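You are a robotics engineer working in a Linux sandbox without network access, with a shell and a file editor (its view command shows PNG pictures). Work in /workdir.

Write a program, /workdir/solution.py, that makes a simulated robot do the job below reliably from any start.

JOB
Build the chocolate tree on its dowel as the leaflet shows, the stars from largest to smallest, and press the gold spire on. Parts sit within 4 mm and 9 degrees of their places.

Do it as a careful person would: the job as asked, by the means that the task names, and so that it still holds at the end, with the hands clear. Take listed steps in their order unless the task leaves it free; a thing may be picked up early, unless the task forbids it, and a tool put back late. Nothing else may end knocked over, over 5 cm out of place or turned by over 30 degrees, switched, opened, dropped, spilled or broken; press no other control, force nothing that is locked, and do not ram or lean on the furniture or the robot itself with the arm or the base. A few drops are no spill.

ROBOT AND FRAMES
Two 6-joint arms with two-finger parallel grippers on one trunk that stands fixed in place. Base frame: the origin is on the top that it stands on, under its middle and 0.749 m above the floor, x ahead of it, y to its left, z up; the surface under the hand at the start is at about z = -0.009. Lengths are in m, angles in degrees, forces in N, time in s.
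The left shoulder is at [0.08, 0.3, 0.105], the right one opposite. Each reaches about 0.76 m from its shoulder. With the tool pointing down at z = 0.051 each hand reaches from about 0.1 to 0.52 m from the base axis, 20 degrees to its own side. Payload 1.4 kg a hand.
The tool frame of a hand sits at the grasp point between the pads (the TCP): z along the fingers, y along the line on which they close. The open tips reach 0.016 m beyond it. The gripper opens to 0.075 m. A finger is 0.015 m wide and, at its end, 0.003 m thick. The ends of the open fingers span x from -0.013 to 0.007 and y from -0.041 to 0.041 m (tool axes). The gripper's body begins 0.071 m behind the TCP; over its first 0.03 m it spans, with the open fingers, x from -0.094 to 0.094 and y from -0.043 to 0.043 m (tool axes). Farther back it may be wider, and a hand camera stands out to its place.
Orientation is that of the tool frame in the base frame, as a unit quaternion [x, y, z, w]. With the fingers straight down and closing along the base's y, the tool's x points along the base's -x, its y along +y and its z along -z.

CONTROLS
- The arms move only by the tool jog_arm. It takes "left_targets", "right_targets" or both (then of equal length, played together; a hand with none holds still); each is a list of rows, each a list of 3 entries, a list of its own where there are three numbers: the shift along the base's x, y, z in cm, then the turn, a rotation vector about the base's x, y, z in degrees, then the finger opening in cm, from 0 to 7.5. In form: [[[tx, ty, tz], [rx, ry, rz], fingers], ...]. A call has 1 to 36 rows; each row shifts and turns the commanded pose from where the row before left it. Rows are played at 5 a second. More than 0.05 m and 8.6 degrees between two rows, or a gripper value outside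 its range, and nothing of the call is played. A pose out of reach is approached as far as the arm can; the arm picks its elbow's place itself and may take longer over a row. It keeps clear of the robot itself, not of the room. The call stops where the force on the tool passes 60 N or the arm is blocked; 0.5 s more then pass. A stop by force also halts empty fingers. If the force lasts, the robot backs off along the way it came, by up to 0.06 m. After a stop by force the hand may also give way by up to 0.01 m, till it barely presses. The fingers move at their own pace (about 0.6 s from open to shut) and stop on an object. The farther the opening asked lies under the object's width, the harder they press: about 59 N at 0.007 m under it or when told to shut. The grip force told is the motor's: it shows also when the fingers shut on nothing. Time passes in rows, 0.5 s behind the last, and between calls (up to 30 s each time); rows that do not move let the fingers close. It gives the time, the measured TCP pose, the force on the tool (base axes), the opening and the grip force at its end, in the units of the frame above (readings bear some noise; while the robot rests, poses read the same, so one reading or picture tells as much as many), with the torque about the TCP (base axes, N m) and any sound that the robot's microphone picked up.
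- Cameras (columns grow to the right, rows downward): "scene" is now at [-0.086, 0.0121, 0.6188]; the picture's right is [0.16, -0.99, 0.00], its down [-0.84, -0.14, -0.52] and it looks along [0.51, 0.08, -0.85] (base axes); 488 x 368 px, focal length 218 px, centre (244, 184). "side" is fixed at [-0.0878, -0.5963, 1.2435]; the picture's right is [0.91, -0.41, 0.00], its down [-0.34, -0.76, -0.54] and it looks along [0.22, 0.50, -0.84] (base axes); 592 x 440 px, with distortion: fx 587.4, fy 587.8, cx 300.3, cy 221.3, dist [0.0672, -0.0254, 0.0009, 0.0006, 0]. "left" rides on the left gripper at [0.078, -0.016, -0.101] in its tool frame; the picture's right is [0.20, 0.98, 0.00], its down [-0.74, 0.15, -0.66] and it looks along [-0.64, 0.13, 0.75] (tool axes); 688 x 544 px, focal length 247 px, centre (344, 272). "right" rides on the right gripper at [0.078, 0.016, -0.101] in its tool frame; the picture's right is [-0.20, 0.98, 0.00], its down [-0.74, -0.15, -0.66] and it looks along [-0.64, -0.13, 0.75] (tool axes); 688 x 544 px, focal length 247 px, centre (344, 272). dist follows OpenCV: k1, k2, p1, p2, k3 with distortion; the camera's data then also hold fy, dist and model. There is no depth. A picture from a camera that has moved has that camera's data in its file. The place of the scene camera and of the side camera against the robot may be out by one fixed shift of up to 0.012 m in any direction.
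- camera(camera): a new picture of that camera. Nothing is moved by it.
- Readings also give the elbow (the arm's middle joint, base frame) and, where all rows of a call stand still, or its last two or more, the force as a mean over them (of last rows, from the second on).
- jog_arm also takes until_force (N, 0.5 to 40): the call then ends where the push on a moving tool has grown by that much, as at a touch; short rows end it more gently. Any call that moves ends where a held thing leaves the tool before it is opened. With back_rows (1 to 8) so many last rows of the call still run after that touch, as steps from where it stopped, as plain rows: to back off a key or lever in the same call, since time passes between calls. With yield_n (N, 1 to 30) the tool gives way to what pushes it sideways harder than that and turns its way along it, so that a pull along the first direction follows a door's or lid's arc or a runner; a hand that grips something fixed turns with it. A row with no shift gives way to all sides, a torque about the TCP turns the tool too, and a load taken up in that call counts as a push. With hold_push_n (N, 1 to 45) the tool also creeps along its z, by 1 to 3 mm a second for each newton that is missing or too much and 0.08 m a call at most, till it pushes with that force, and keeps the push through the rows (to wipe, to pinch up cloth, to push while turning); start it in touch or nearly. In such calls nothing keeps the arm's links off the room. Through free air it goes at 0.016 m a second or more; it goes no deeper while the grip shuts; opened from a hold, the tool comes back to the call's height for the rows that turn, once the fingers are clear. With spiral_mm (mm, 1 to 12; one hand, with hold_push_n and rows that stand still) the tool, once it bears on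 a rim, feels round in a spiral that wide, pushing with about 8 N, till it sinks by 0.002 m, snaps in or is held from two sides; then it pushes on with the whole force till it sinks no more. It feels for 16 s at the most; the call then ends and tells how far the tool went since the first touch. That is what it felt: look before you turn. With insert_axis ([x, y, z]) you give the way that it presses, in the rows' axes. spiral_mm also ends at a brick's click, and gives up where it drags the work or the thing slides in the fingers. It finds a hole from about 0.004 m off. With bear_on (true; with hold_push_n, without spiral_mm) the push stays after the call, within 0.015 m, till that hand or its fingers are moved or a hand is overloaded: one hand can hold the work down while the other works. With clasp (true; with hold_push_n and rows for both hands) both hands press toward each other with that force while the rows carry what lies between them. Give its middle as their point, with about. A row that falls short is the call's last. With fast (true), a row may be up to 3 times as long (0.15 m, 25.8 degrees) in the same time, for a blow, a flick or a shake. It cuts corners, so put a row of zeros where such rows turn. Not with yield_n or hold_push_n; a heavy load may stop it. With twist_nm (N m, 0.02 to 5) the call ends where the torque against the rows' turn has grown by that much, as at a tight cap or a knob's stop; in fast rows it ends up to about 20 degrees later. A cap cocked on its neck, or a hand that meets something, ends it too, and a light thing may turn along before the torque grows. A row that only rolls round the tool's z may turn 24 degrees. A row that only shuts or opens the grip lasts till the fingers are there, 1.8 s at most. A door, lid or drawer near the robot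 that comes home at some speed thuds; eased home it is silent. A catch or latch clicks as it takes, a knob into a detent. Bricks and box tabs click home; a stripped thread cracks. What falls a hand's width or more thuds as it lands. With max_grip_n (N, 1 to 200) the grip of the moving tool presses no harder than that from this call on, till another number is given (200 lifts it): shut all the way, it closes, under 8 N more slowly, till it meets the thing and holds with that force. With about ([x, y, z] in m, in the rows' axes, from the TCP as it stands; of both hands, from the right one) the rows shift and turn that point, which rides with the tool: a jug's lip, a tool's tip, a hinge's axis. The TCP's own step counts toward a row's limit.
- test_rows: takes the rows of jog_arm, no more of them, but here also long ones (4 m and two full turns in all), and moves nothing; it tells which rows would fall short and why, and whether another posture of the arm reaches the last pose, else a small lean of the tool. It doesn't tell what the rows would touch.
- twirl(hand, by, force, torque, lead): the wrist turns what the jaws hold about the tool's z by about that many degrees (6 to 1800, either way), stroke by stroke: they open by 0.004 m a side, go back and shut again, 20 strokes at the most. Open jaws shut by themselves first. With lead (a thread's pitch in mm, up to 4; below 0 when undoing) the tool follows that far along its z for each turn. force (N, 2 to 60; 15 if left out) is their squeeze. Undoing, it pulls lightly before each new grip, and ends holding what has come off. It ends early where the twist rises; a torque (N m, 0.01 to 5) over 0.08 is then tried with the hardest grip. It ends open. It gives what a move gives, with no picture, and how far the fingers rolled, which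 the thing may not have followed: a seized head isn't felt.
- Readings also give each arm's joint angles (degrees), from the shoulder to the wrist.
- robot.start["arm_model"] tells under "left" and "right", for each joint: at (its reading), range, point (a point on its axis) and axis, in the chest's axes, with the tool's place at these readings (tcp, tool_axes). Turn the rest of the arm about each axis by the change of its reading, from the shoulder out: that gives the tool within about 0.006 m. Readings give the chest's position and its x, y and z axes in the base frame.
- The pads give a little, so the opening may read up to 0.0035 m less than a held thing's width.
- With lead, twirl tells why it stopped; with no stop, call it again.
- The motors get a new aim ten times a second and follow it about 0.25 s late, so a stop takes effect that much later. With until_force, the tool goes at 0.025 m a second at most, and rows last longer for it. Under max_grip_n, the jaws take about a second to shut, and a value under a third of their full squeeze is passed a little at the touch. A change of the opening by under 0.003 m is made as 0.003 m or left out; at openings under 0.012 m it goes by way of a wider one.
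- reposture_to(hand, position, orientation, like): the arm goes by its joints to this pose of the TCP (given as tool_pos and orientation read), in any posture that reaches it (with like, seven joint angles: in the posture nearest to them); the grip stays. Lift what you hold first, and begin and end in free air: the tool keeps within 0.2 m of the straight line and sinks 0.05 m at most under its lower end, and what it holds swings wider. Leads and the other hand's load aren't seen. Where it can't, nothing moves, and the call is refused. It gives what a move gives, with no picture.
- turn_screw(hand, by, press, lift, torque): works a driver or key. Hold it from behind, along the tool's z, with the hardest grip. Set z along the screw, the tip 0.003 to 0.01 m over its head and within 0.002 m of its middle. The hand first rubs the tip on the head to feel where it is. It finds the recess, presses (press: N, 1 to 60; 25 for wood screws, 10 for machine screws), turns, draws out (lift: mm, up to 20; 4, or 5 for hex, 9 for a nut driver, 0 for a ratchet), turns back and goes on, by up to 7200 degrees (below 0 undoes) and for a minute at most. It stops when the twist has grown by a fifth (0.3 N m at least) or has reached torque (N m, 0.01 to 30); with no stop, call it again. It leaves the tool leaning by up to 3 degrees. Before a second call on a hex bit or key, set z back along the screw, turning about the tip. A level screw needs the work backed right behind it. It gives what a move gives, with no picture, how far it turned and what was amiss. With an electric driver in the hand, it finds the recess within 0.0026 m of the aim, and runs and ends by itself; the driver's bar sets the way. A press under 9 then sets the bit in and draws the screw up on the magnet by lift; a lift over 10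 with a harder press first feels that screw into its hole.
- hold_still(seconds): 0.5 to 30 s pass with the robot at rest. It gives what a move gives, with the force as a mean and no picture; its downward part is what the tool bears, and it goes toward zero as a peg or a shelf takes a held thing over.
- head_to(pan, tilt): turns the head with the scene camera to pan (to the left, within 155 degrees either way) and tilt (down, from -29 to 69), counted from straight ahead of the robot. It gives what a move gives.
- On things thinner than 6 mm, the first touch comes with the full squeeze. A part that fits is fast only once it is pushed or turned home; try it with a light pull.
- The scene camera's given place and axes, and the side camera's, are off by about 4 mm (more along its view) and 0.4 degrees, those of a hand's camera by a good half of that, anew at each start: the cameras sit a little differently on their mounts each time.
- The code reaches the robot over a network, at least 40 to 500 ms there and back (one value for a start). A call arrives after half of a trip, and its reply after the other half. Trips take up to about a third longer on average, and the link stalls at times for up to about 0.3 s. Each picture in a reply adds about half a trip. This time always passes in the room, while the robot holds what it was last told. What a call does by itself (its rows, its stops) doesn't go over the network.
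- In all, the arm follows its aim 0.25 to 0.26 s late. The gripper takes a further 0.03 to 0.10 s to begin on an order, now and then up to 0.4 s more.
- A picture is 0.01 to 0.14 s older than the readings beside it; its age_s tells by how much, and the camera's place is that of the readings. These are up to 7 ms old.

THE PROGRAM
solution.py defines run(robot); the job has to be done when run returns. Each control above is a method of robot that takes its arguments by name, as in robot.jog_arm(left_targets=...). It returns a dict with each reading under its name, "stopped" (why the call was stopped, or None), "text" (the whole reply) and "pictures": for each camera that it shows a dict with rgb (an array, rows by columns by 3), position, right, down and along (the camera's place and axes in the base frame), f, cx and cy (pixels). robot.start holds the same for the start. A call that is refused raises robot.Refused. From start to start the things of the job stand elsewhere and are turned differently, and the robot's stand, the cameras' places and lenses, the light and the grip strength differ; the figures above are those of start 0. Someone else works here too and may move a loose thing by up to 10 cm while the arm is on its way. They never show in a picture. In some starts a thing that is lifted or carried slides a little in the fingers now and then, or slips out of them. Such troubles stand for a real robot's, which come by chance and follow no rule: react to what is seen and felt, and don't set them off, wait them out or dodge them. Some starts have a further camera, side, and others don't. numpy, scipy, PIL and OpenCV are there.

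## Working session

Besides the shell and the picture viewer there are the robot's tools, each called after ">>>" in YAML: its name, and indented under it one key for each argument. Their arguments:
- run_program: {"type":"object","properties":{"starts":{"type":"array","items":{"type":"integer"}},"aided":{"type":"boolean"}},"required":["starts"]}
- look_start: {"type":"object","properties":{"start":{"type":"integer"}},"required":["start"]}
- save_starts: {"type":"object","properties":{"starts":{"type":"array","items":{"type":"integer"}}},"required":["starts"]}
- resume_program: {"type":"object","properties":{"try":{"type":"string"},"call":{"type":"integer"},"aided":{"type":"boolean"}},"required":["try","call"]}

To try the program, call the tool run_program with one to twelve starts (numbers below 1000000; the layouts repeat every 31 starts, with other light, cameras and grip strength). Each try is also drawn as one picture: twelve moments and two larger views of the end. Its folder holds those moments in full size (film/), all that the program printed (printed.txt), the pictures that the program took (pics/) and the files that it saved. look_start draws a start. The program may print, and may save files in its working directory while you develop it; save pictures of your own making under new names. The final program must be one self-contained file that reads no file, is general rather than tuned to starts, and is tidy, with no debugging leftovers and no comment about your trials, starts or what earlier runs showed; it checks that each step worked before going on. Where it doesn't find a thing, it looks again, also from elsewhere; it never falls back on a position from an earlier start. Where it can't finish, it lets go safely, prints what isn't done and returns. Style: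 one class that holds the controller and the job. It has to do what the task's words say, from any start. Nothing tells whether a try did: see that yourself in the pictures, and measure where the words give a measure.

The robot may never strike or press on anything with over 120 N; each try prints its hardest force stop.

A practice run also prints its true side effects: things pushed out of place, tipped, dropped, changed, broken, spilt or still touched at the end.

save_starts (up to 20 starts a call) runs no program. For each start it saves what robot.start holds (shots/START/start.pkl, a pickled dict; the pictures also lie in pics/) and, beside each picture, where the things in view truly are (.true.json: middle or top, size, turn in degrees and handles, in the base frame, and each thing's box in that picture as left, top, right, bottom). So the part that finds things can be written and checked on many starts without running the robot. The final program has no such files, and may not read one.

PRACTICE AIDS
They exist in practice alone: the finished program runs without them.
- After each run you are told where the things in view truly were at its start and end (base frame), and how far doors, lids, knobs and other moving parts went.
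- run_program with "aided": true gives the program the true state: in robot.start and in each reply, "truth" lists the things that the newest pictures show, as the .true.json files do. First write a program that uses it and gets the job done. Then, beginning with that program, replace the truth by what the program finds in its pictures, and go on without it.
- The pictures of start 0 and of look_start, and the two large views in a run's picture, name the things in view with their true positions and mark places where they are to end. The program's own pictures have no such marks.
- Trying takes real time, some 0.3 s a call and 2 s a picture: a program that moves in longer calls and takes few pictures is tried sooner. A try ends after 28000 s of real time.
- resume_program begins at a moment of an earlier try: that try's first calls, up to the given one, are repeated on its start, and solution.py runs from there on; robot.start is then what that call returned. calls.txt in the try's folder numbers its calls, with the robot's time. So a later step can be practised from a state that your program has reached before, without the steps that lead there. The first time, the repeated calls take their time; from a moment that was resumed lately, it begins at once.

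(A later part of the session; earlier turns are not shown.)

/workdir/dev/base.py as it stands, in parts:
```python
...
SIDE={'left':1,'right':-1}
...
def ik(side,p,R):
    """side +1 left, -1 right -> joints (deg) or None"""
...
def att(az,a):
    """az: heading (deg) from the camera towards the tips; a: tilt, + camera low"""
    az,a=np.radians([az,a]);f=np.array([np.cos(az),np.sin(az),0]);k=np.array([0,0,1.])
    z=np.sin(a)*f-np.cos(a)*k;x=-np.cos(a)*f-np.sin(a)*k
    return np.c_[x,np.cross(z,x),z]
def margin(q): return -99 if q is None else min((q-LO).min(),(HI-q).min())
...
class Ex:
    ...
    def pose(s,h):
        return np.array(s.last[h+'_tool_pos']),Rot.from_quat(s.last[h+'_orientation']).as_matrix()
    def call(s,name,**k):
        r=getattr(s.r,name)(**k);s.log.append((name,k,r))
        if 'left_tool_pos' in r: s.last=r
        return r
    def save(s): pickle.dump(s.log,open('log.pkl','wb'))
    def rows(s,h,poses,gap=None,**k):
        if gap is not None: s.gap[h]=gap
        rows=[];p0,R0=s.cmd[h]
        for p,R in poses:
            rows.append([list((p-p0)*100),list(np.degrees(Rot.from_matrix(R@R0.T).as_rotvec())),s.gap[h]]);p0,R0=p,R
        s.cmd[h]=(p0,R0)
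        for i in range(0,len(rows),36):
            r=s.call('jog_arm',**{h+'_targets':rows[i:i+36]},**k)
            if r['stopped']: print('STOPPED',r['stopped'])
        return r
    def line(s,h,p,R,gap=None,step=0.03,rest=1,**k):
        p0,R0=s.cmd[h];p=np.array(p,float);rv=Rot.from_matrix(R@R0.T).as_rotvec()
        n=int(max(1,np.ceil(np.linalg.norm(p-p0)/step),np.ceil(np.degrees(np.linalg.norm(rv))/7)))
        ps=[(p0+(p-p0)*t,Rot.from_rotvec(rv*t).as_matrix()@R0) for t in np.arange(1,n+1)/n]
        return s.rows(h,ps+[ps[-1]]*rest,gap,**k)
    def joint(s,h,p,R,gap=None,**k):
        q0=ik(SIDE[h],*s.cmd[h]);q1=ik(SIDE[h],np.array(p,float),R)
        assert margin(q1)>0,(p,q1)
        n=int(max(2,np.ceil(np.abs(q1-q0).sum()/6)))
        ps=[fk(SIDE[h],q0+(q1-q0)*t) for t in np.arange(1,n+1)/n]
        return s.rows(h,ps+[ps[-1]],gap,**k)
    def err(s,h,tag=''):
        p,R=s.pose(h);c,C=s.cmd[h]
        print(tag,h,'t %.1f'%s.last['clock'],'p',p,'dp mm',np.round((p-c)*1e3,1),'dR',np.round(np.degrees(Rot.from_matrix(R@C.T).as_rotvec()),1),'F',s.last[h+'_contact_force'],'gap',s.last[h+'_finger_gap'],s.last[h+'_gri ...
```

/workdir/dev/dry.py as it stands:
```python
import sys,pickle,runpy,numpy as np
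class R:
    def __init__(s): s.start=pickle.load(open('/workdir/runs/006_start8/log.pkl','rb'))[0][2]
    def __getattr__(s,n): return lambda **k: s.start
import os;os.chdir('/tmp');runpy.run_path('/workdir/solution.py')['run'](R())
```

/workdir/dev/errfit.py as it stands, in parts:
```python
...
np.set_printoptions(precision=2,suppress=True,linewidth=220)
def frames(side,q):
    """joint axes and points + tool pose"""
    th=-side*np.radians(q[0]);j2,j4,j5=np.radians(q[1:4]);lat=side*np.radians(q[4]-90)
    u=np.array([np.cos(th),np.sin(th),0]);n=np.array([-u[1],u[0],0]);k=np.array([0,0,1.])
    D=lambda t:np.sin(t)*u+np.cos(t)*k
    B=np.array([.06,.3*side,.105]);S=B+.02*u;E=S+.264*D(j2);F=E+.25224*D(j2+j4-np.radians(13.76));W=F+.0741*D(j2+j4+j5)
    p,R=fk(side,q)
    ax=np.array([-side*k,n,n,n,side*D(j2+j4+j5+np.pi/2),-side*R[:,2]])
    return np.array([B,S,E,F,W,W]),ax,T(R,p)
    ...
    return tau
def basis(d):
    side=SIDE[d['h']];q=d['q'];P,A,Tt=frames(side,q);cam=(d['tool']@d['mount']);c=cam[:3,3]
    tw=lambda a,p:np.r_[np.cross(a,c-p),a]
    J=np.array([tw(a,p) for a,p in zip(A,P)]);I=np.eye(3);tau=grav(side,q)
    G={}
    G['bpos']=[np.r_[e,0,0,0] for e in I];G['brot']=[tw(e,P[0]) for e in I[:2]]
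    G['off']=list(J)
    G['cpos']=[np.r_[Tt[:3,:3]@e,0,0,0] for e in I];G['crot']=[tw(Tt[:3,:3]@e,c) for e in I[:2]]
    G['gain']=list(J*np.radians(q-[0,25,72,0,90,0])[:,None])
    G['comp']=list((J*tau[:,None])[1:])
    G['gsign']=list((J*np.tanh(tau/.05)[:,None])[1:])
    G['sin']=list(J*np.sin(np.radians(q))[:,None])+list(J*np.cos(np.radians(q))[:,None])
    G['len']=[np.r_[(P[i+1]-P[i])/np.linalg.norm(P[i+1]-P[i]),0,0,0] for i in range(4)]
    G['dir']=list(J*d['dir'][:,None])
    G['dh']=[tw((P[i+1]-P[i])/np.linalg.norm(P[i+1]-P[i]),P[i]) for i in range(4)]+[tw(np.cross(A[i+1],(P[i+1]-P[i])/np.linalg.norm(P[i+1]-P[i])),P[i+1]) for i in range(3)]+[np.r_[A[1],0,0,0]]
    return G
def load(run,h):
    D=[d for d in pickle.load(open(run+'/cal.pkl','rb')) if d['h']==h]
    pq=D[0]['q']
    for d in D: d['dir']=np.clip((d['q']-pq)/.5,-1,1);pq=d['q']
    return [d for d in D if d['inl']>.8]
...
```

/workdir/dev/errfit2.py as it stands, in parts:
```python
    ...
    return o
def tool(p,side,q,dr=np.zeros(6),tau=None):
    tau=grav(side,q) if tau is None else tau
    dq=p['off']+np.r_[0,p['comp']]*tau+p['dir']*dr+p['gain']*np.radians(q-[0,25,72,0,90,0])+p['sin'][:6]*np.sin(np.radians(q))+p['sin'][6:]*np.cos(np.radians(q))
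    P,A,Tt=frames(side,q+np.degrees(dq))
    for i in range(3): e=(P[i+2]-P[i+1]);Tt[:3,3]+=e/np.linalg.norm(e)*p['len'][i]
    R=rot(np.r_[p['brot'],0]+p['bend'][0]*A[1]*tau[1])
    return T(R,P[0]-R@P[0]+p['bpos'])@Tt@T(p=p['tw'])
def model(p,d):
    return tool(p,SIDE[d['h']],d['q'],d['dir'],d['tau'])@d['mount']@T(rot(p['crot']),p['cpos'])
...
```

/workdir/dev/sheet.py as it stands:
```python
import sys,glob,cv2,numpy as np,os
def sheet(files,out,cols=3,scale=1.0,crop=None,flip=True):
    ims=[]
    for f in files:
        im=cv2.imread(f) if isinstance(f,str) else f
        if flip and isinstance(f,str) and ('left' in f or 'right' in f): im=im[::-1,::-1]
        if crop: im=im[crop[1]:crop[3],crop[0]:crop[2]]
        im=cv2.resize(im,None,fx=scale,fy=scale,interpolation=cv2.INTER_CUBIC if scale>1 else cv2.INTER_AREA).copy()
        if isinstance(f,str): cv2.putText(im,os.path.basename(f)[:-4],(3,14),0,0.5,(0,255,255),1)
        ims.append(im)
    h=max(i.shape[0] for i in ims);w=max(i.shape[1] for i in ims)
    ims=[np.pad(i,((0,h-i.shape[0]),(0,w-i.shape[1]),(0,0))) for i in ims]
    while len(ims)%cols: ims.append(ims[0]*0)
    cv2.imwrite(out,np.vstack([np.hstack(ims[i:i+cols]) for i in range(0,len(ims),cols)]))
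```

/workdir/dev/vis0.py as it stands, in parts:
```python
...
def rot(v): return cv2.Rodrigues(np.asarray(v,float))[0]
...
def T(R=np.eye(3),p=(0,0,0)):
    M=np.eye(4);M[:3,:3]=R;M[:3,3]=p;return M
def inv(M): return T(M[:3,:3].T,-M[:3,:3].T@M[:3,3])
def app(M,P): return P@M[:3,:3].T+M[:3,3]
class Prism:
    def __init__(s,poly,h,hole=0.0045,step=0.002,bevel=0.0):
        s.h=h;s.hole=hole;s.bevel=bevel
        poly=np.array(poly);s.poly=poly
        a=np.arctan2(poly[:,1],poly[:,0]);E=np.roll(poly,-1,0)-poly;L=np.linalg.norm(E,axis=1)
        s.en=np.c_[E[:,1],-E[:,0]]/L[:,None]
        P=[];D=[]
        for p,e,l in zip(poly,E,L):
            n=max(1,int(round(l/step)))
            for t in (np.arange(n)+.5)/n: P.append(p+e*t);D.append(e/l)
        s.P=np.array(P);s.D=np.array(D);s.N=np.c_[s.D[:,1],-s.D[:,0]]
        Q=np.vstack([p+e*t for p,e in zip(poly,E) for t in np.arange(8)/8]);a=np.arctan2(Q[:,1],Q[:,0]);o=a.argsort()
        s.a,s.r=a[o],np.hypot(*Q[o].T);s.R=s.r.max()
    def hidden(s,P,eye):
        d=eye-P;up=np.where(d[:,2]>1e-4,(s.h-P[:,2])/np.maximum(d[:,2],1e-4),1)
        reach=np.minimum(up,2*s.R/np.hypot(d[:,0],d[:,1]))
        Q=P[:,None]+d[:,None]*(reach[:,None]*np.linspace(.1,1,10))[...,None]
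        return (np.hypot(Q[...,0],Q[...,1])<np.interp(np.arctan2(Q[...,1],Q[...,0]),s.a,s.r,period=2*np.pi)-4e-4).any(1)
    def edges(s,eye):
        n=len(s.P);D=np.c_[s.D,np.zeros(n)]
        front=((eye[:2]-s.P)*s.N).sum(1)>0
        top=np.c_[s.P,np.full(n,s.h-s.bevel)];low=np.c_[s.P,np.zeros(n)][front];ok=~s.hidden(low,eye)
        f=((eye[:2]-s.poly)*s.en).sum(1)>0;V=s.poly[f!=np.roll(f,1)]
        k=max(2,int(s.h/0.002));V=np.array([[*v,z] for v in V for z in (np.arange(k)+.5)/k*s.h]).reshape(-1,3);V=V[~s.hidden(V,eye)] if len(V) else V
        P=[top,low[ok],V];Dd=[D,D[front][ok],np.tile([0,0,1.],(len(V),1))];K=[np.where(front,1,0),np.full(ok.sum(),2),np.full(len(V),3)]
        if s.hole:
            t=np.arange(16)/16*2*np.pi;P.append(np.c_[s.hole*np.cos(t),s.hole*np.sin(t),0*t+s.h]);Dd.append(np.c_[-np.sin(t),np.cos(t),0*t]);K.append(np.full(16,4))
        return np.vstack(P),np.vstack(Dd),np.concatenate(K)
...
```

```bash
cd /workdir; cat > dev/mkexp.py <<'EOF'
import sys,pickle,re,numpy as np
P=pickle.load(open('/workdir/dev/params.pkl','rb'))
src=open('/workdir/dev/base.py').read()
v=open('/workdir/dev/vis0.py').read();src+='\n'+v[v.index('def rot'):v.index('class Prism')]
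v=open('/workdir/dev/errfit.py').read();src+=v[v.index('def frames'):v.index('def basis')]
v=open('/workdir/dev/errfit2.py').read();src+=v[v.index('def tool'):v.index('def model')]
src+='PAR='+repr({k:{a:[float(x) for x in b] for a,b in p.items()} for k,p in P.items()})+'\nPAR={k:{a:np.array(b) for a,b in p.items()} for k,p in PAR.items()}\n'
src+='''
class Ey(Ex):
    def __init__(s,robot,st):
        Ex.__init__(s,robot);s.st=st;s.tr=robot.start.get('truth')
    def true(s,h,pose=None):
        p,R=pose or s.pose(h);return tool(PAR[s.st,h],SIDE[h],ik(SIDE[h],p,R))
    def read_for(s,h,p,R):
        G=T(R,p);C=G.copy()
        for i in range(5):
            if ik(SIDE[h],C[:3,3],C[:3,:3]) is None: raise Exception('reach')
            E=s.true(h,(C[:3,3],C[:3,:3]));C=T(G[:3,:3]@E[:3,:3].T@C[:3,:3],C[:3,3]+G[:3,3]-E[:3,3])
        return C[:3,3],C[:3,:3]
    def jt(s,h,p,R,gap=None,**k): return s.joint(h,*s.read_for(h,p,R),gap,**k)
    def ln(s,h,p,R,gap=None,**k): return s.line(h,*s.read_for(h,p,R),gap,**k)
    def fine(s,h,p,R,n=4,tol=.0006):
        g,G=s.read_for(h,p,R)
        for i in range(n):
            a,A=s.pose(h);c,C=s.cmd[h]
            if np.linalg.norm(g-a)<tol: break
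            s.rows(h,[(c+(g-a)*.8,rot(.6*Rot.from_matrix(G@A.T).as_rotvec())@C)])
        print('   fine',i,np.round((s.pose(h)[0]-g)*1e3,1))
    def rel(s,h,d,gap=None,**k): return s.line(h,s.cmd[h][0]+d,s.cmd[h][1],gap,**k)
    def grip(s,h,gap,**k):
        r=s.rows(h,[s.cmd[h]]*2,gap,**k);print('   grip',r[h+'_finger_gap'],r[h+'_gripper_force']);return r
    def shot(s,h,tag='',show=None):
        r=s.call('camera',camera=h);n=sum(l[0]=='camera' for l in s.log);print('pic',n,'call',len(s.log)-1,tag,'tool',s.true(h)[:3,3] if h in SIDE else '')
        for t in r.get('truth',[]):
            if show and any(x in t['name'] for x in show) and (t['centre'][2]>.02 or (h in SIDE and np.linalg.norm(t['centre']-s.true(h)[:3,3])<.08)): print('     ',t['name'][-6:],t['centre'],t['yaw'],t['tilt'])
        return r
    def find(s,name,near=None,size=None):
        c=[t for t in s.tr if name in t['name'] and (size is None or abs(t['size'][0]-size)<.002)]
        return min(c,key=lambda t:np.linalg.norm(np.array(t['centre'][:2])-near)) if near is not None else c[0]
def hd(az): return np.array([np.cos(np.radians(az)),np.sin(np.radians(az)),0])
Z=np.array([0,0,1.])
'''
open('/workdir/solution.py','w').write(src+open(sys.argv[1]).read())
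EOF
cat > dev/e1.py <<'EOF'
def run(robot):
    e=Ey(robot,'8');h='right';z0=-0.001
    try:
        # touch tests
        for a in (0,22,42):
            R=att(0,a);P=np.array([.37,-.27,z0+.06]);e.ln(h,P,R,4);P[2]=z0+.021;e.ln(h,P,R);e.fine(h,P,R)
            o=[]
            for i in range(15):
                r=e.rel(h,-Z*.001,rest=0);o.append('%.1f/%.0f'%((e.true(h)[2,3]-z0)*1e3,r[h+'_contact_force'][2]))
            print('touch',a,*o);e.rel(h,Z*.05)
        # small steps
        R=att(20,40);P=np.array([.42,-.2,.25]);e.ln(h,[.37,-.27,.2],R,7.5);e.ln(h,P,R)
        for ax in range(3):
            p0=e.pose(h)[0];o=[]
            for d in [1]*6+[-1]*10+[1]*4:
                e.rel(h,np.eye(3)[ax]*d*.0005,rest=0);o.append((e.pose(h)[0]-p0)*1e3)
            print('steps',ax);print(np.round(np.array(o).T,1))
        # spire views
        sp=np.array(e.find('spire')['centre'])
        for az,a,back,up in ((90,0,-.03,.03),(90,30,.02,.025),(-90,0,-.04,.035),(0,30,.05,.03),(0,-10,-.02,.04)):
            R=att(az,a);P=sp-hd(az)*back+Z*up;e.jt(h,P+Z*.1,R);e.ln(h,P,R);e.shot(h,'spire');e.rel(h,Z*.1)
        e.shot(h,'fingers open');e.grip(h,4);e.shot(h,'4');e.grip(h,1.5);e.shot(h,'1.5');e.grip(h,7.5)
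        foot=np.array(e.find('foot')['centre']);tip=np.r_[foot[:2],z0+.206]
        # trunk
        c=np.array(e.find('trunk')['centre']);az=70;a=40;R=att(az,a);P=c-hd(az)*.004+Z*.004
        e.jt(h,P+Z*.12,R,6);e.ln(h,P+Z*.03,R);e.fine(h,P+Z*.03,R);e.shot(h,'over trunk');e.ln(h,P,R,step=.01);e.fine(h,P,R);e.shot(h,'at trunk')
        e.grip(h,0,max_grip_n=20);held=inv(e.true(h))@np.r_[c,1];e.shot(h,'gripped',['trunk']);e.rel(h,Z*.08);e.shot(h,'lifted',['trunk'])
        e.ln(h,[.3,-.1,.27],att(40,a));R=att(20,a);P=tip+Z*(.013+.005)-R@held[:3];e.jt(h,P+Z*.02,R);e.ln(h,P,R);e.fine(h,P,R,6);e.shot(h,'hover',['trunk','foot'])
        for i in range(8):
            r=e.rel(h,-Z*(.004 if i<4 else .02),step=.005);print('  down',np.round((e.true(h)[:3,3]-P)*1e3,1),r[h+'_contact_force'])
        e.shot(h,'low',['trunk','foot']);r=e.grip(h,5.5);print([l for l in r['text'].split('\n') if not l.startswith(('left','right','chest','head','clock'))]);e.shot(h,'released',['trunk','foot'])
        e.rel(h,-hd(20)*.06);e.rel(h,Z*.08)
        # star 1
        t=e.find('star',size=.132);c=np.array(t['centre']);az=t['yaw']+30+60*np.round((-20-t['yaw']-30)/60);R=att(az,a);P=c-hd(az)*.058+Z*.0095
        e.jt(h,P+Z*.1,R,7.5);e.ln(h,P+Z*.02,R);e.fine(h,P+Z*.02,R);e.shot(h,'over star');e.ln(h,P,R,step=.007);e.fine(h,P,R);e.shot(h,'at star',['star'])
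        e.grip(h,0,max_grip_n=40);held=inv(e.true(h))@np.r_[c,1];e.shot(h,'gripped',['star']);e.rel(h,Z*.08);e.shot(h,'lifted',['star']);e.call('hold_still',seconds=10);e.shot(h,'10 s',['star'])
        e.rel(h,Z*.15);R=att(20,a);P=tip+Z*(.006+.005)-R@held[:3];e.jt(h,P+Z*.02,R);e.ln(h,P,R);e.fine(h,P,R,6);e.shot(h,'hover',['star','foot']);e.shot('scene')
    finally: e.save()
EOF
python3 dev/mkexp.py dev/e1.py; python3 dev/dry.py 2>&1 | tail -5
```

```text
                                                    ~~~~~~~~~~^^^^^^^
  File "/workdir/solution.py", line 113, in read_for
    if ik(SIDE[h],C[:3,3],C[:3,:3]) is None: raise Exception('reach')
                                             ^^^^^^^^^^^^^^^^^^^^^^^^
Exception: reach
```

```bash
cd /workdir; cat > dev/dry.py <<'EOF'
import sys,pickle,runpy,numpy as np,copy
sys.path.insert(0,'/workdir/dev')
from base import ik,margin,SIDE,Rot
class R:
    def __init__(s):
        s.start=pickle.load(open('/workdir/runs/007_start%s/log.pkl'%(sys.argv[1] if len(sys.argv)>1 else 8),'rb'))[0][2];s.start['pictures']={};s.now=dict(s.start);s.n=0
    def jog_arm(s,**k):
        s.now=dict(s.now);s.n+=1
        for h in SIDE:
            for t,w,g in k.get(h+'_targets',[]):
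                assert np.linalg.norm(t)<5 and np.linalg.norm(w)<8.6 and 0<=g<=7.5,(t,w,g)
                s.now[h+'_tool_pos']=np.array(s.now[h+'_tool_pos'])+np.array(t)/100
                R=Rot.from_rotvec(np.radians(w))*Rot.from_quat(s.now[h+'_orientation']);s.now[h+'_orientation']=R.as_quat()
                q=ik(SIDE[h],s.now[h+'_tool_pos'],R.as_matrix())
                if margin(q)<1: print('LIMIT',s.n,h,q)
        return s.now
    def __getattr__(s,n): return lambda **k: dict(s.now,truth=[])
import os;os.chdir('/tmp');runpy.run_path('/workdir/solution.py')['run'](R())
EOF
python3 dev/dry.py 2>&1 | grep -v '^ *\[' | tail -60
```

```text
touch 0 20.0/0 19.0/0 18.0/0 17.0/0 16.0/0 15.0/0 14.0/0 13.0/0 12.0/0 11.0/0 10.0/0 9.0/0 8.0/0 7.0/0 6.0/0
   fine 0 [0. 0. 0.]
touch 22 20.0/0 19.0/0 18.0/0 17.0/0 16.0/0 15.0/0 14.0/0 13.0/0 12.0/0 11.0/0 10.0/0 9.0/0 8.0/0 7.0/0 6.0/0
   fine 0 [ 0.  0. -0.]
touch 42 20.0/0 19.0/0 18.0/0 17.0/0 16.0/0 15.0/0 14.0/0 13.0/0 12.1/0 11.1/0 10.1/0 9.1/0 8.1/0 7.1/0 6.1/0
steps 0
steps 1
steps 2
pic 1 call 119 spire tool [ 0.274 -0.265  0.042]
pic 2 call 123 spire tool [ 0.274 -0.315  0.037]
pic 3 call 128 spire tool [ 0.274 -0.335  0.047]
pic 4 call 132 spire tool [ 0.224 -0.295  0.042]
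LIMIT 130 right [ 1.0515  7.6741 92.4402 87.246  90.5179  2.9171]
LIMIT 130 right [ 1.0515  7.6741 92.4402 87.246  90.5179  2.9171]
pic 5 call 136 spire tool [ 0.294 -0.295  0.052]
LIMIT 132 right [ 1.0561  7.6371 92.4936 87.2474 90.517   2.9216]
LIMIT 132 right [ 1.0561  7.6371 92.4936 87.2474 90.517   2.9216]
pic 6 call 138 fingers open tool [ 0.2938 -0.295   0.152 ]
LIMIT 133 right [ 1.0561  7.6371 92.4936 87.2474 90.517   2.9216]
LIMIT 133 right [ 1.0561  7.6371 92.4936 87.2474 90.517   2.9216]
   grip 0.0751 0.0
pic 7 call 140 4 tool [ 0.2938 -0.295   0.152 ]
LIMIT 134 right [ 1.0561  7.6371 92.4936 87.2474 90.517   2.9216]
LIMIT 134 right [ 1.0561  7.6371 92.4936 87.2474 90.517   2.9216]
   grip 0.0751 0.0
pic 8 call 142 1.5 tool [ 0.2938 -0.295   0.152 ]
LIMIT 135 right [ 1.0561  7.6371 92.4936 87.2474 90.517   2.9216]
LIMIT 135 right [ 1.0561  7.6371 92.4936 87.2474 90.517   2.9216]
   grip 0.0751 0.0
   fine 0 [ 0.  0. -0.]
pic 9 call 146 over trunk tool [0.2106 0.0932 0.046 ]
   fine 0 [0. 0. 0.]
pic 10 call 148 at trunk tool [0.2106 0.0932 0.016 ]
   grip 0.0751 0.0
pic 11 call 150 gripped tool [0.2106 0.0932 0.016 ]
pic 12 call 152 lifted tool [0.2098 0.0941 0.0958]
   fine 0 [0. 0. 0.]
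pic 13 call 156 hover tool [ 0.4892 -0.1504  0.227 ]
  down [-0. -0. -4.] [0.5, 0.5, 0.0]
  down [-0. -0. -8.] [0.5, 0.5, 0.0]
  down [ -0.   -0.1 -12. ] [0.5, 0.5, 0.0]
  down [ -0.   -0.1 -16. ] [0.5, 0.5, 0.0]
  down [ -0.1  -0.2 -36.1] [0.5, 0.5, 0.0]
  down [ -0.1  -0.3 -56.1] [0.5, 0.5, 0.0]
  down [ -0.1  -0.4 -76.1] [0.5, 0.5, 0.0]
  down [ -0.1  -0.5 -96.1] [0.5, 0.5, 0.0]
pic 14 call 165 low tool [ 0.4891 -0.1509  0.1309]
   grip 0.0751 0.0
pic 15 call 167 released tool [ 0.4891 -0.1509  0.1309]
   fine 0 [0. 0. 0.]
pic 16 call 172 over star tool [ 0.3566 -0.3914  0.0345]
   fine 0 [0. 0. 0.]
pic 17 call 174 at star tool [ 0.3566 -0.3914  0.0145]
   grip 0.0751 0.0
pic 18 call 176 gripped tool [ 0.3566 -0.3914  0.0145]
pic 19 call 178 lifted tool [ 0.3561 -0.3916  0.0942]
pic 20 call 180 10 s tool [ 0.3561 -0.3916  0.0942]
   fine 0 [0. 0. 0.]
pic 21 call 184 hover tool [ 0.4385 -0.1688  0.2255]
pic 22 call 185  tool 
```

```bash
cd /workdir; sed -i 's/(0,-10,-.02,.04)/(0,0,-.02,.04)/' dev/e1.py; python3 dev/mkexp.py dev/e1.py; python3 dev/dry.py 2>&1 | grep LIMIT
```

```text
(no output)
```

>>> run_program:
  starts: [8]
  aided: true

```text
start 8: the program crashed; ended at 188 s after 152 calls; force stops 0; side effects: none; picture: runs/008_start8/film.png
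truly, at the start (base frame, m): marble tree foot middle [0.493, -0.149, 0.102], turned -22.0 degrees; chocolate trunk middle [0.212, 0.097, 0.012], turned -54.0 degrees; chocolate star middle [0.399, -0.431, 0.005], turned -133.0 degrees; white chocolate ring middle [0.259, 0.174, 0.006], turned 57.0 degrees; chocolate star middle [0.373, 0.047, 0.005], turned -101.0 degrees; white chocolate ring middle [0.374, 0.197, 0.006], turned 178.0 degrees; chocolate star middle [0.252, 0.392, 0.005], turned 38.0 degrees; white chocolate ring middle [0.248, -0.436, 0.006], turned 70.0 degrees; chocolate star middle [0.184, -0.084, 0.005], turned 85.0 degrees; white chocolate ring middle [0.29, -0.081, 0.006], turned -101.0 degrees; chocolate star middle [0.454, 0.277, 0.005], turned 65.0 degrees; white chocolate ring middle [0.483, 0.366, 0.006], turned 83.0 degrees; chocolate star middle [0.078, -0.129, 0.005], turned 34.0 degrees; gold spire middle [0.274, -0.295, 0.012], turned 178.0 degrees; chocolate tree leaflet middle [0.645, 0.195, 0.132], turned -93.0 degrees
truly, at the end (base frame, m): marble tree foot middle [0.493, -0.149, 0.102], turned -22.0 degrees; chocolate trunk middle [0.212, 0.097, 0.012], turned -54.0 degrees; chocolate star middle [0.399, -0.431, 0.005], turned -133.0 degrees; white chocolate ring middle [0.259, 0.174, 0.006], turned 57.0 degrees; chocolate star middle [0.373, 0.047, 0.005], turned -101.0 degrees; white chocolate ring middle [0.374, 0.197, 0.006], turned 178.0 degrees; chocolate star middle [0.252, 0.392, 0.005], turned 38.0 degrees; white chocolate ring middle [0.248, -0.436, 0.006], turned 70.0 degrees; chocolate star middle [0.184, -0.084, 0.005], turned 85.0 degrees; white chocolate ring middle [0.29, -0.081, 0.006], turned -101.0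 degrees; chocolate star middle [0.454, 0.277, 0.005], turned 65.0 degrees; white chocolate ring middle [0.483, 0.366, 0.006], turned 83.0 degrees; chocolate star middle [0.078, -0.129, 0.005], turned 34.0 degrees; gold spire middle [0.274, -0.295, 0.012], turned 178.0 degrees; chocolate tree leaflet middle [0.645, 0.195, 0.132], turned -93.0 degrees
 2.2  2.2  1.6  0.9  0.9  0.5 -0.4 -1.1 -1.1 -1.1 -0.5 -0.5]
 [-0.2 -0.2  0.4  0.4  0.1  0.2  0.2  0.2  0.2  0.1  0.2  0.4  0.4  1.4  0.8  0.8  0.8  0.8  0.4  0.4]
 [-0.2 -0.2 -0.7 -0.7 -1.1 -1.9 -1.9 -1.9 -1.8 -1.7 -1.5 -0.9 -0.9 -1.1 -0.3 -1.  -1.  -1.  -0.3 -0.3]]
steps 1
[[ 0.1  0.  -0.1  0.   0.  -0.2  0.2  0.5  0.4  0.4 -1.  -0.6 -0.6 -0.2 -0.1 -0.2 -0.2 -0.2 -0.8 -0.8]
 [-0.3  0.4  0.8  1.3  1.3  2.3  2.4  1.9  1.7  1.7  0.  -1.1 -1.1 -2.6 -2.6 -3.  -3.  -2.5 -1.5 -1.4]
 [-0.2 -0.4 -0.4  0.2  0.2 -0.7  0.2  0.7  0.7  0.7 -1.6 -1.5 -1.5 -1.5 -1.5 -1.4 -1.4 -1.4 -2.2 -2.2]]
steps 2
[[ 0.   0.4  1.   1.   0.9  0.9  0.9  1.1  1.1  0.7  0.7  0.7 -0.1  0.1  0.1  0.1  0.1  0.1  0.1  0.6]
 [ 0.   0.5  0.2  0.2  0.2  0.2  0.2 -0.2 -0.2  0.   0.   0.2 -0.4 -0.1 -0.1 -0.1 -0.1 -0.1 -0.1 -0.7]
 [ 0.   1.2  3.1  3.2  4.2  4.2  4.2  3.9  3.9  2.3  2.3  1.9  0.2 -0.5 -0.5 -0.5 -0.5 -0.5 -0.5 -0.2]]
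pic 1 call 125 spire tool [ 0.2716 -0.2641  0.0424]
pic 2 call 129 spire tool [ 0.2717 -0.3156  0.0379]
pic 3 call 134 spire tool [ 0.2746 -0.3354  0.0486]
pic 4 call 138 spire tool [ 0.2235 -0.2951  0.1151]
pic 5 call 142 spire tool [ 0.2763 -0.2961  0.1189]
pic 6 call 144 fingers open tool [ 0.2765 -0.294   0.216 ]
   grip 0.04 0.0
pic 7 call 146 4 tool [ 0.2763 -0.294   0.2162]
   grip 0.0151 0.1
pic 8 call 148 1.5 tool [ 0.2761 -0.2941  0.2164]
   grip 0.0751 0.1
Traceback (most recent call last):
  File "solution.py", line 163, in run
    e.jt(h,P+Z*.12,R,6);e.ln(h,P+Z*.03,R);e.fine(h,P+Z*.03,R);e.shot(h,'over trunk');e.ln(h,P,R,step=.01);e.fine(h,P,R);e.shot(h,'at trunk')
                                          ~~~~~~^^^^^^^^^^^^^
  File "solution.py", line 123, in fine
    s.rows(h,[(c+(g-a)*.8,rot(.6*Rot.from_matrix(G@A.T).as_rotvec())@C)])
    ~~~~~~^^^^^^^^^^^^^^^^^^^^^^^^^^^^^^^^^^^^^^^^^^^^^^^^^^^^^^^^^^^^^^^
  File "solution.py", line 55, in rows
    r=s.call('jog_arm',**{h+'_targets':rows[i:i+36]},**k)
  File "solution.py", line 44, in call
    r=getattr(s.r,name)(**k);s.log.append((name,k,r))
Refused: row 1 steps farther than a row can; nothing moved
```

```bash
cd /workdir; head -12 runs/008_start8/printed.txt; python3 -c "
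import pickle
l=pickle.load(open('runs/008_start8/log.pkl','rb'))
for i,(n,k,r) in enumerate(l):
    if n=='jog_arm':
        x=[t for t in r['text'].split('\n') if not t.startswith(('left','right_','chest','head','clock','right joints'))]
        if x or i>130: print(i,r['right_tool_pos'],r['right_joint angles'],r['stopped'],x)
"
```

```text
   fine 1 [-0.1  0.1  0.4]
touch 0 20.1/1 18.6/1 17.3/1 16.5/2 15.5/2 15.2/6 15.1/6 14.9/9 14.7/11 14.4/14 14.1/17 13.8/19 13.7/20 13.0/22 12.8/23
   fine 3 [-0.1 -0.5 -0.6]
touch 22 20.2/1 20.0/1 18.4/2 17.4/1 16.9/4 16.3/7 16.5/10 16.2/14 15.9/16 15.8/15 15.7/19 15.2/22 15.1/23 13.8/25 12.9/25
   fine 1 [-0.1 -0.5 -0.3]
touch 42 19.9/2 19.9/2 18.2/2 17.4/2 16.5/2 16.2/8 15.6/14 14.5/19 14.5/20 13.6/22 12.6/21 12.0/27 11.8/30 11.4/37 10.8/43
steps 0
[[ 0.5  0.5  1.   1.   1.2  2.3  2.4  2.4  2.2  2.2  1.6  0.9  0.9  0.5 -0.4 -1.1 -1.1 -1.1 -0.5 -0.5]
 [-0.2 -0.2  0.4  0.4  0.1  0.2  0.2  0.2  0.2  0.1  0.2  0.4  0.4  1.4  0.8  0.8  0.8  0.8  0.4  0.4]
 [-0.2 -0.2 -0.7 -0.7 -1.1 -1.9 -1.9 -1.9 -1.8 -1.7 -1.5 -0.9 -0.9 -1.1 -0.3 -1.  -1.  -1.  -0.3 -0.3]]
steps 1
[[ 0.1  0.  -0.1  0.   0.  -0.2  0.2  0.5  0.4  0.4 -1.  -0.6 -0.6 -0.2 -0.1 -0.2 -0.2 -0.2 -0.8 -0.8]
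131 [0.2674, -0.3376, 0.1482] [-21.2, -12.1, 0.0, 110.0, 79.9, 90.0, 65.5] None []
132 [0.2721, -0.34, 0.1485] [-21.3, -12.1, 0.0, 109.8, 79.5, 90.6, 70.4] None []
133 [0.2734, -0.3411, 0.049] [-21.4, -9.7, 0.0, 130.8, 56.0, 90.6, 70.4] None []
135 [0.2733, -0.3399, 0.146] [-21.1, -12.1, 0.0, 110.4, 78.8, 90.6, 70.8] None []
136 [0.2227, -0.2944, 0.1478] [2.7, -45.2, 0.0, 129.7, 63.1, 92.0, 4.8] None []
137 [0.2233, -0.2946, 0.1209] [2.6, -46.9, 0.0, 136.5, 58.0, 92.0, 4.7] None ["right hand out of reach, approached as far as the arm can: row 2 (row 2: the arm would meet the robot's body; short by 0.024 m and 0.0 degrees)"]
139 [0.2227, -0.2927, 0.2206] [3.4, -38.5, 0.0, 110.0, 75.6, 92.2, 4.9] None []
140 [0.2767, -0.2961, 0.2179] [1.3, -8.7, 0.0, 90.1, 87.5, 91.4, 3.4] None []
141 [0.2761, -0.296, 0.12] [1.2, -12.2, 0.0, 115.7, 66.2, 91.1, 3.2] None []
143 [0.2765, -0.2938, 0.2172] [1.8, -8.6, 0.0, 90.1, 87.5, 91.1, 3.3] None []
145 [0.2763, -0.2938, 0.2174] [1.8, -8.6, 0.0, 90.1, 87.6, 91.1, 3.5] None []
147 [0.2761, -0.2939, 0.2176] [1.8, -8.7, 0.0, 90.2, 87.5, 91.1, 3.4] None []
149 [0.2765, -0.2943, 0.218] [1.7, -8.6, 0.0, 90.0, 87.6, 91.1, 3.4] None []
150 [0.1856, 0.1, 0.2179] [73.2, -2.3, 0.0, 98.3, 32.8, 92.7, 4.5] None []
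151 [0.1843, 0.1031, 0.1274] [73.5, -0.9, 0.0, 117.8, 11.7, 92.9, 4.6] None []
```

```bash
cd /workdir; ls runs/008_start8/pics; python3 -c "
import sys;sys.path.insert(0,'dev')
from sheet import *
f=sorted(glob.glob('runs/008_start8/pics/*right.png'))[1:]
sheet(f[:6],'v/a.png',3,1.5,(170,150,520,450))"
```

```text
000_left.json
000_left.png
000_right.json
000_right.png
000_scene.json
000_scene.png
000_side.json
000_side.png
147_right.json
147_right.png
152_right.json
152_right.png
158_right.json
158_right.png
163_right.json
163_right.png
168_right.json
168_right.png
170_right.json
170_right.png
172_right.json
172_right.png
174_right.json
174_right.png
```

View /workdir/v/a.png

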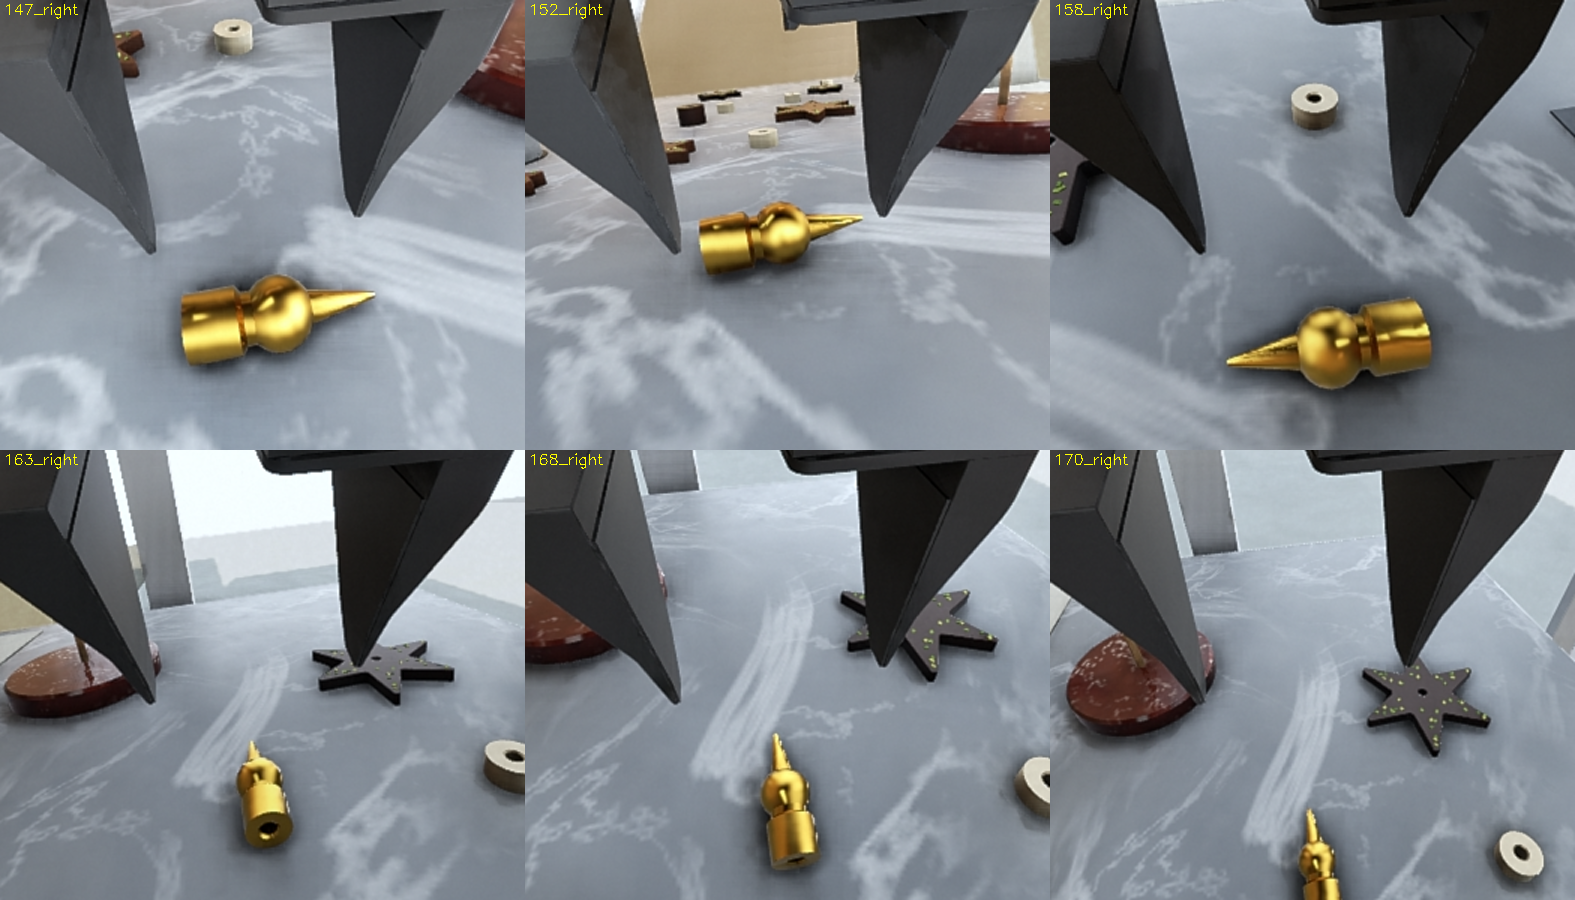

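```bash
cd /workdir; python3 - <<'EOF'
s=open('dev/base.py').read()
s=s.replace("            if r['stopped']: print('STOPPED',r['stopped'])\n","            if r['stopped'] or 'out of reach' in r['text']: print('STOPPED',r['stopped'],r['text'][-200:]);s.cmd[h]=s.pose(h);break\n")
open('dev/base.py','w').write(s)
s=open('dev/e1.py').read()
s=s[:s.index('        # touch tests')]+"        e.ln(h,[.36,-.27,.2],att(0,20))\n"+s[s.index("        foot=np.array"):]
open('dev/e2.py','w').write(s)
EOF
python3 dev/mkexp.py dev/e2.py; python3 dev/dry.py 2>&1 | grep -E 'LIMIT|Error'
```

```text
(no output)
```

>>> run_program:
  starts: [8]
  aided: true

```text
start 8: the program ran to its end; ended at 92 s after 59 calls; force stops 0; side effects: tr star0 is still touched; picture: runs/009_start8/film.png
truly, at the start (base frame, m): marble tree foot middle [0.493, -0.149, 0.102], turned -22.0 degrees; chocolate trunk middle [0.212, 0.097, 0.012], turned -54.0 degrees; chocolate star middle [0.399, -0.431, 0.005], turned -133.0 degrees; white chocolate ring middle [0.259, 0.174, 0.006], turned 57.0 degrees; chocolate star middle [0.373, 0.047, 0.005], turned -101.0 degrees; white chocolate ring middle [0.374, 0.197, 0.006], turned 178.0 degrees; chocolate star middle [0.252, 0.392, 0.005], turned 38.0 degrees; white chocolate ring middle [0.248, -0.436, 0.006], turned 70.0 degrees; chocolate star middle [0.184, -0.084, 0.005], turned 85.0 degrees; white chocolate ring middle [0.29, -0.081, 0.006], turned -101.0 degrees; chocolate star middle [0.454, 0.277, 0.005], turned 65.0 degrees; white chocolate ring middle [0.483, 0.366, 0.006], turned 83.0 degrees; chocolate star middle [0.078, -0.129, 0.005], turned 34.0 degrees; gold spire middle [0.274, -0.295, 0.012], turned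 178.0 degrees; chocolate tree leaflet middle [0.645, 0.195, 0.132], turned -93.0 degrees
truly, at the end (base frame, m): marble tree foot middle [0.493, -0.149, 0.102], turned -22.0 degrees; chocolate trunk middle [0.493, -0.149, 0.036], turned -103.0 degrees; chocolate star middle [0.497, -0.146, 0.217], turned -70.0 degrees; white chocolate ring middle [0.259, 0.174, 0.006], turned 57.0 degrees; chocolate star middle [0.373, 0.047, 0.005], turned -101.0 degrees; white chocolate ring middle [0.374, 0.197, 0.006], turned 178.0 degrees; chocolate star middle [0.252, 0.392, 0.005], turned 38.0 degrees; white chocolate ring middle [0.248, -0.436, 0.006], turned 70.0 degrees; chocolate star middle [0.184, -0.084, 0.005], turned 85.0 degrees; white chocolate ring middle [0.29, -0.081, 0.006], turned -101.0 degrees; chocolate star middle [0.454, 0.277, 0.005], turned 65.0 degrees; white chocolate ring middle [0.483, 0.366, 0.006], turned 83.0 degrees; chocolate star middle [0.078, -0.129, 0.005], turned 34.0 degrees; gold spire middle [0.274, -0.295, 0.012], turned 178.0 degrees; chocolate tree leaflet middle [0.645, 0.195, 0.132], turned -93.0 degrees
   fine 3 [ 0.2 -0.6 -1.1]
pic 1 call 8 over trunk tool [0.2108 0.0926 0.0449]
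   fine 3 [-0.5  0.1 -0.2]
pic 2 call 14 at trunk tool [0.2102 0.0934 0.0157]
   grip 0.0368 16.2
pic 3 call 16 gripped tool [0.2115 0.0929 0.0156]
       trunk [0.213, 0.096, 0.012] -54.0 0
pic 4 call 18 lifted tool [0.2113 0.0925 0.0913]
       trunk [0.213, 0.096, 0.087] -54.0 0
   fine 1 [0.3 0.4 0.2]
pic 5 call 23 hover tool [ 0.4898 -0.1509  0.2268]
      e foot [0.493, -0.149, 0.102] -22.0 0
       trunk [0.492, -0.15, 0.225] -104.0 0
  down [ 0.3  0.5 -4. ] [4.8, 2.6, 3.9]
  down [ 0.4  0.4 -7.6] [5.6, 1.4, 3.6]
  down [  0.7   0.7 -10.8] [3.5, 1.6, 2.3]
  down [  0.8   0.4 -15.3] [4.2, 2.3, 2.7]
  down [  0.4   0.2 -35.1] [5.1, 4.0, 2.4]
  down [  0.3   0.7 -55.1] [5.2, 2.5, 2.3]
  down [  0.2   0.3 -75.4] [5.0, 2.6, 2.0]
  down [  0.5   0.2 -92.1] [0.7, 1.9, 1.3]
pic 6 call 32 low tool [ 0.49   -0.1511  0.1344]
      e foot [0.493, -0.149, 0.102] -22.0 0
       trunk [0.493, -0.15, 0.132] -103.0 0
   grip 0.0548 0.1
['heard: thud']
pic 7 call 34 released tool [ 0.4912 -0.151   0.1346]
      e foot [0.493, -0.149, 0.102] -22.0 0
       trunk [0.493, -0.149, 0.036] -103.0 0
   fine 2 [-0.1  0.4  0.1]
pic 8 call 41 over star tool [ 0.3565 -0.3911  0.0346]
   fine 3 [-0.4  0.3  0.2]
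pic 9 call 46 at star tool [ 0.3561 -0.3912  0.0148]
      e star [0.399, -0.431, 0.005] -133.0 0
   grip 0.0641 30.6
pic 10 call 48 gripped tool [ 0.3605 -0.3925  0.0154]
      e star [0.404, -0.434, 0.006] -133.0 1
pic 11 call 50 lifted tool [ 0.3537 -0.3905  0.0901]
      e star [0.396, -0.431, 0.078] -133.0 1
pic 12 call 52 10 s tool [ 0.3537 -0.3905  0.09  ]
      e star [0.396, -0.431, 0.078] -133.0 1
   fine 2 [ 0.1 -0.5  0. ]
pic 13 call 58 hover tool [ 0.4415 -0.1663  0.2272]
      e foot [0.493, -0.149, 0.102] -22.0 0
      e star [0.497, -0.146, 0.217] -70.0 0
pic 14 call 59  tool
```

```bash
cd /workdir; python3 -c "
import sys;sys.path.insert(0,'dev')
from sheet import *
f=sorted(glob.glob('runs/009_start8/pics/*right.png'))[1:]
sheet([f[i] for i in (0,2,3,4,5,6,7,10,12)],'v/a.png',3,1,(94,120,594,544))"
```

```text
(no output)
```

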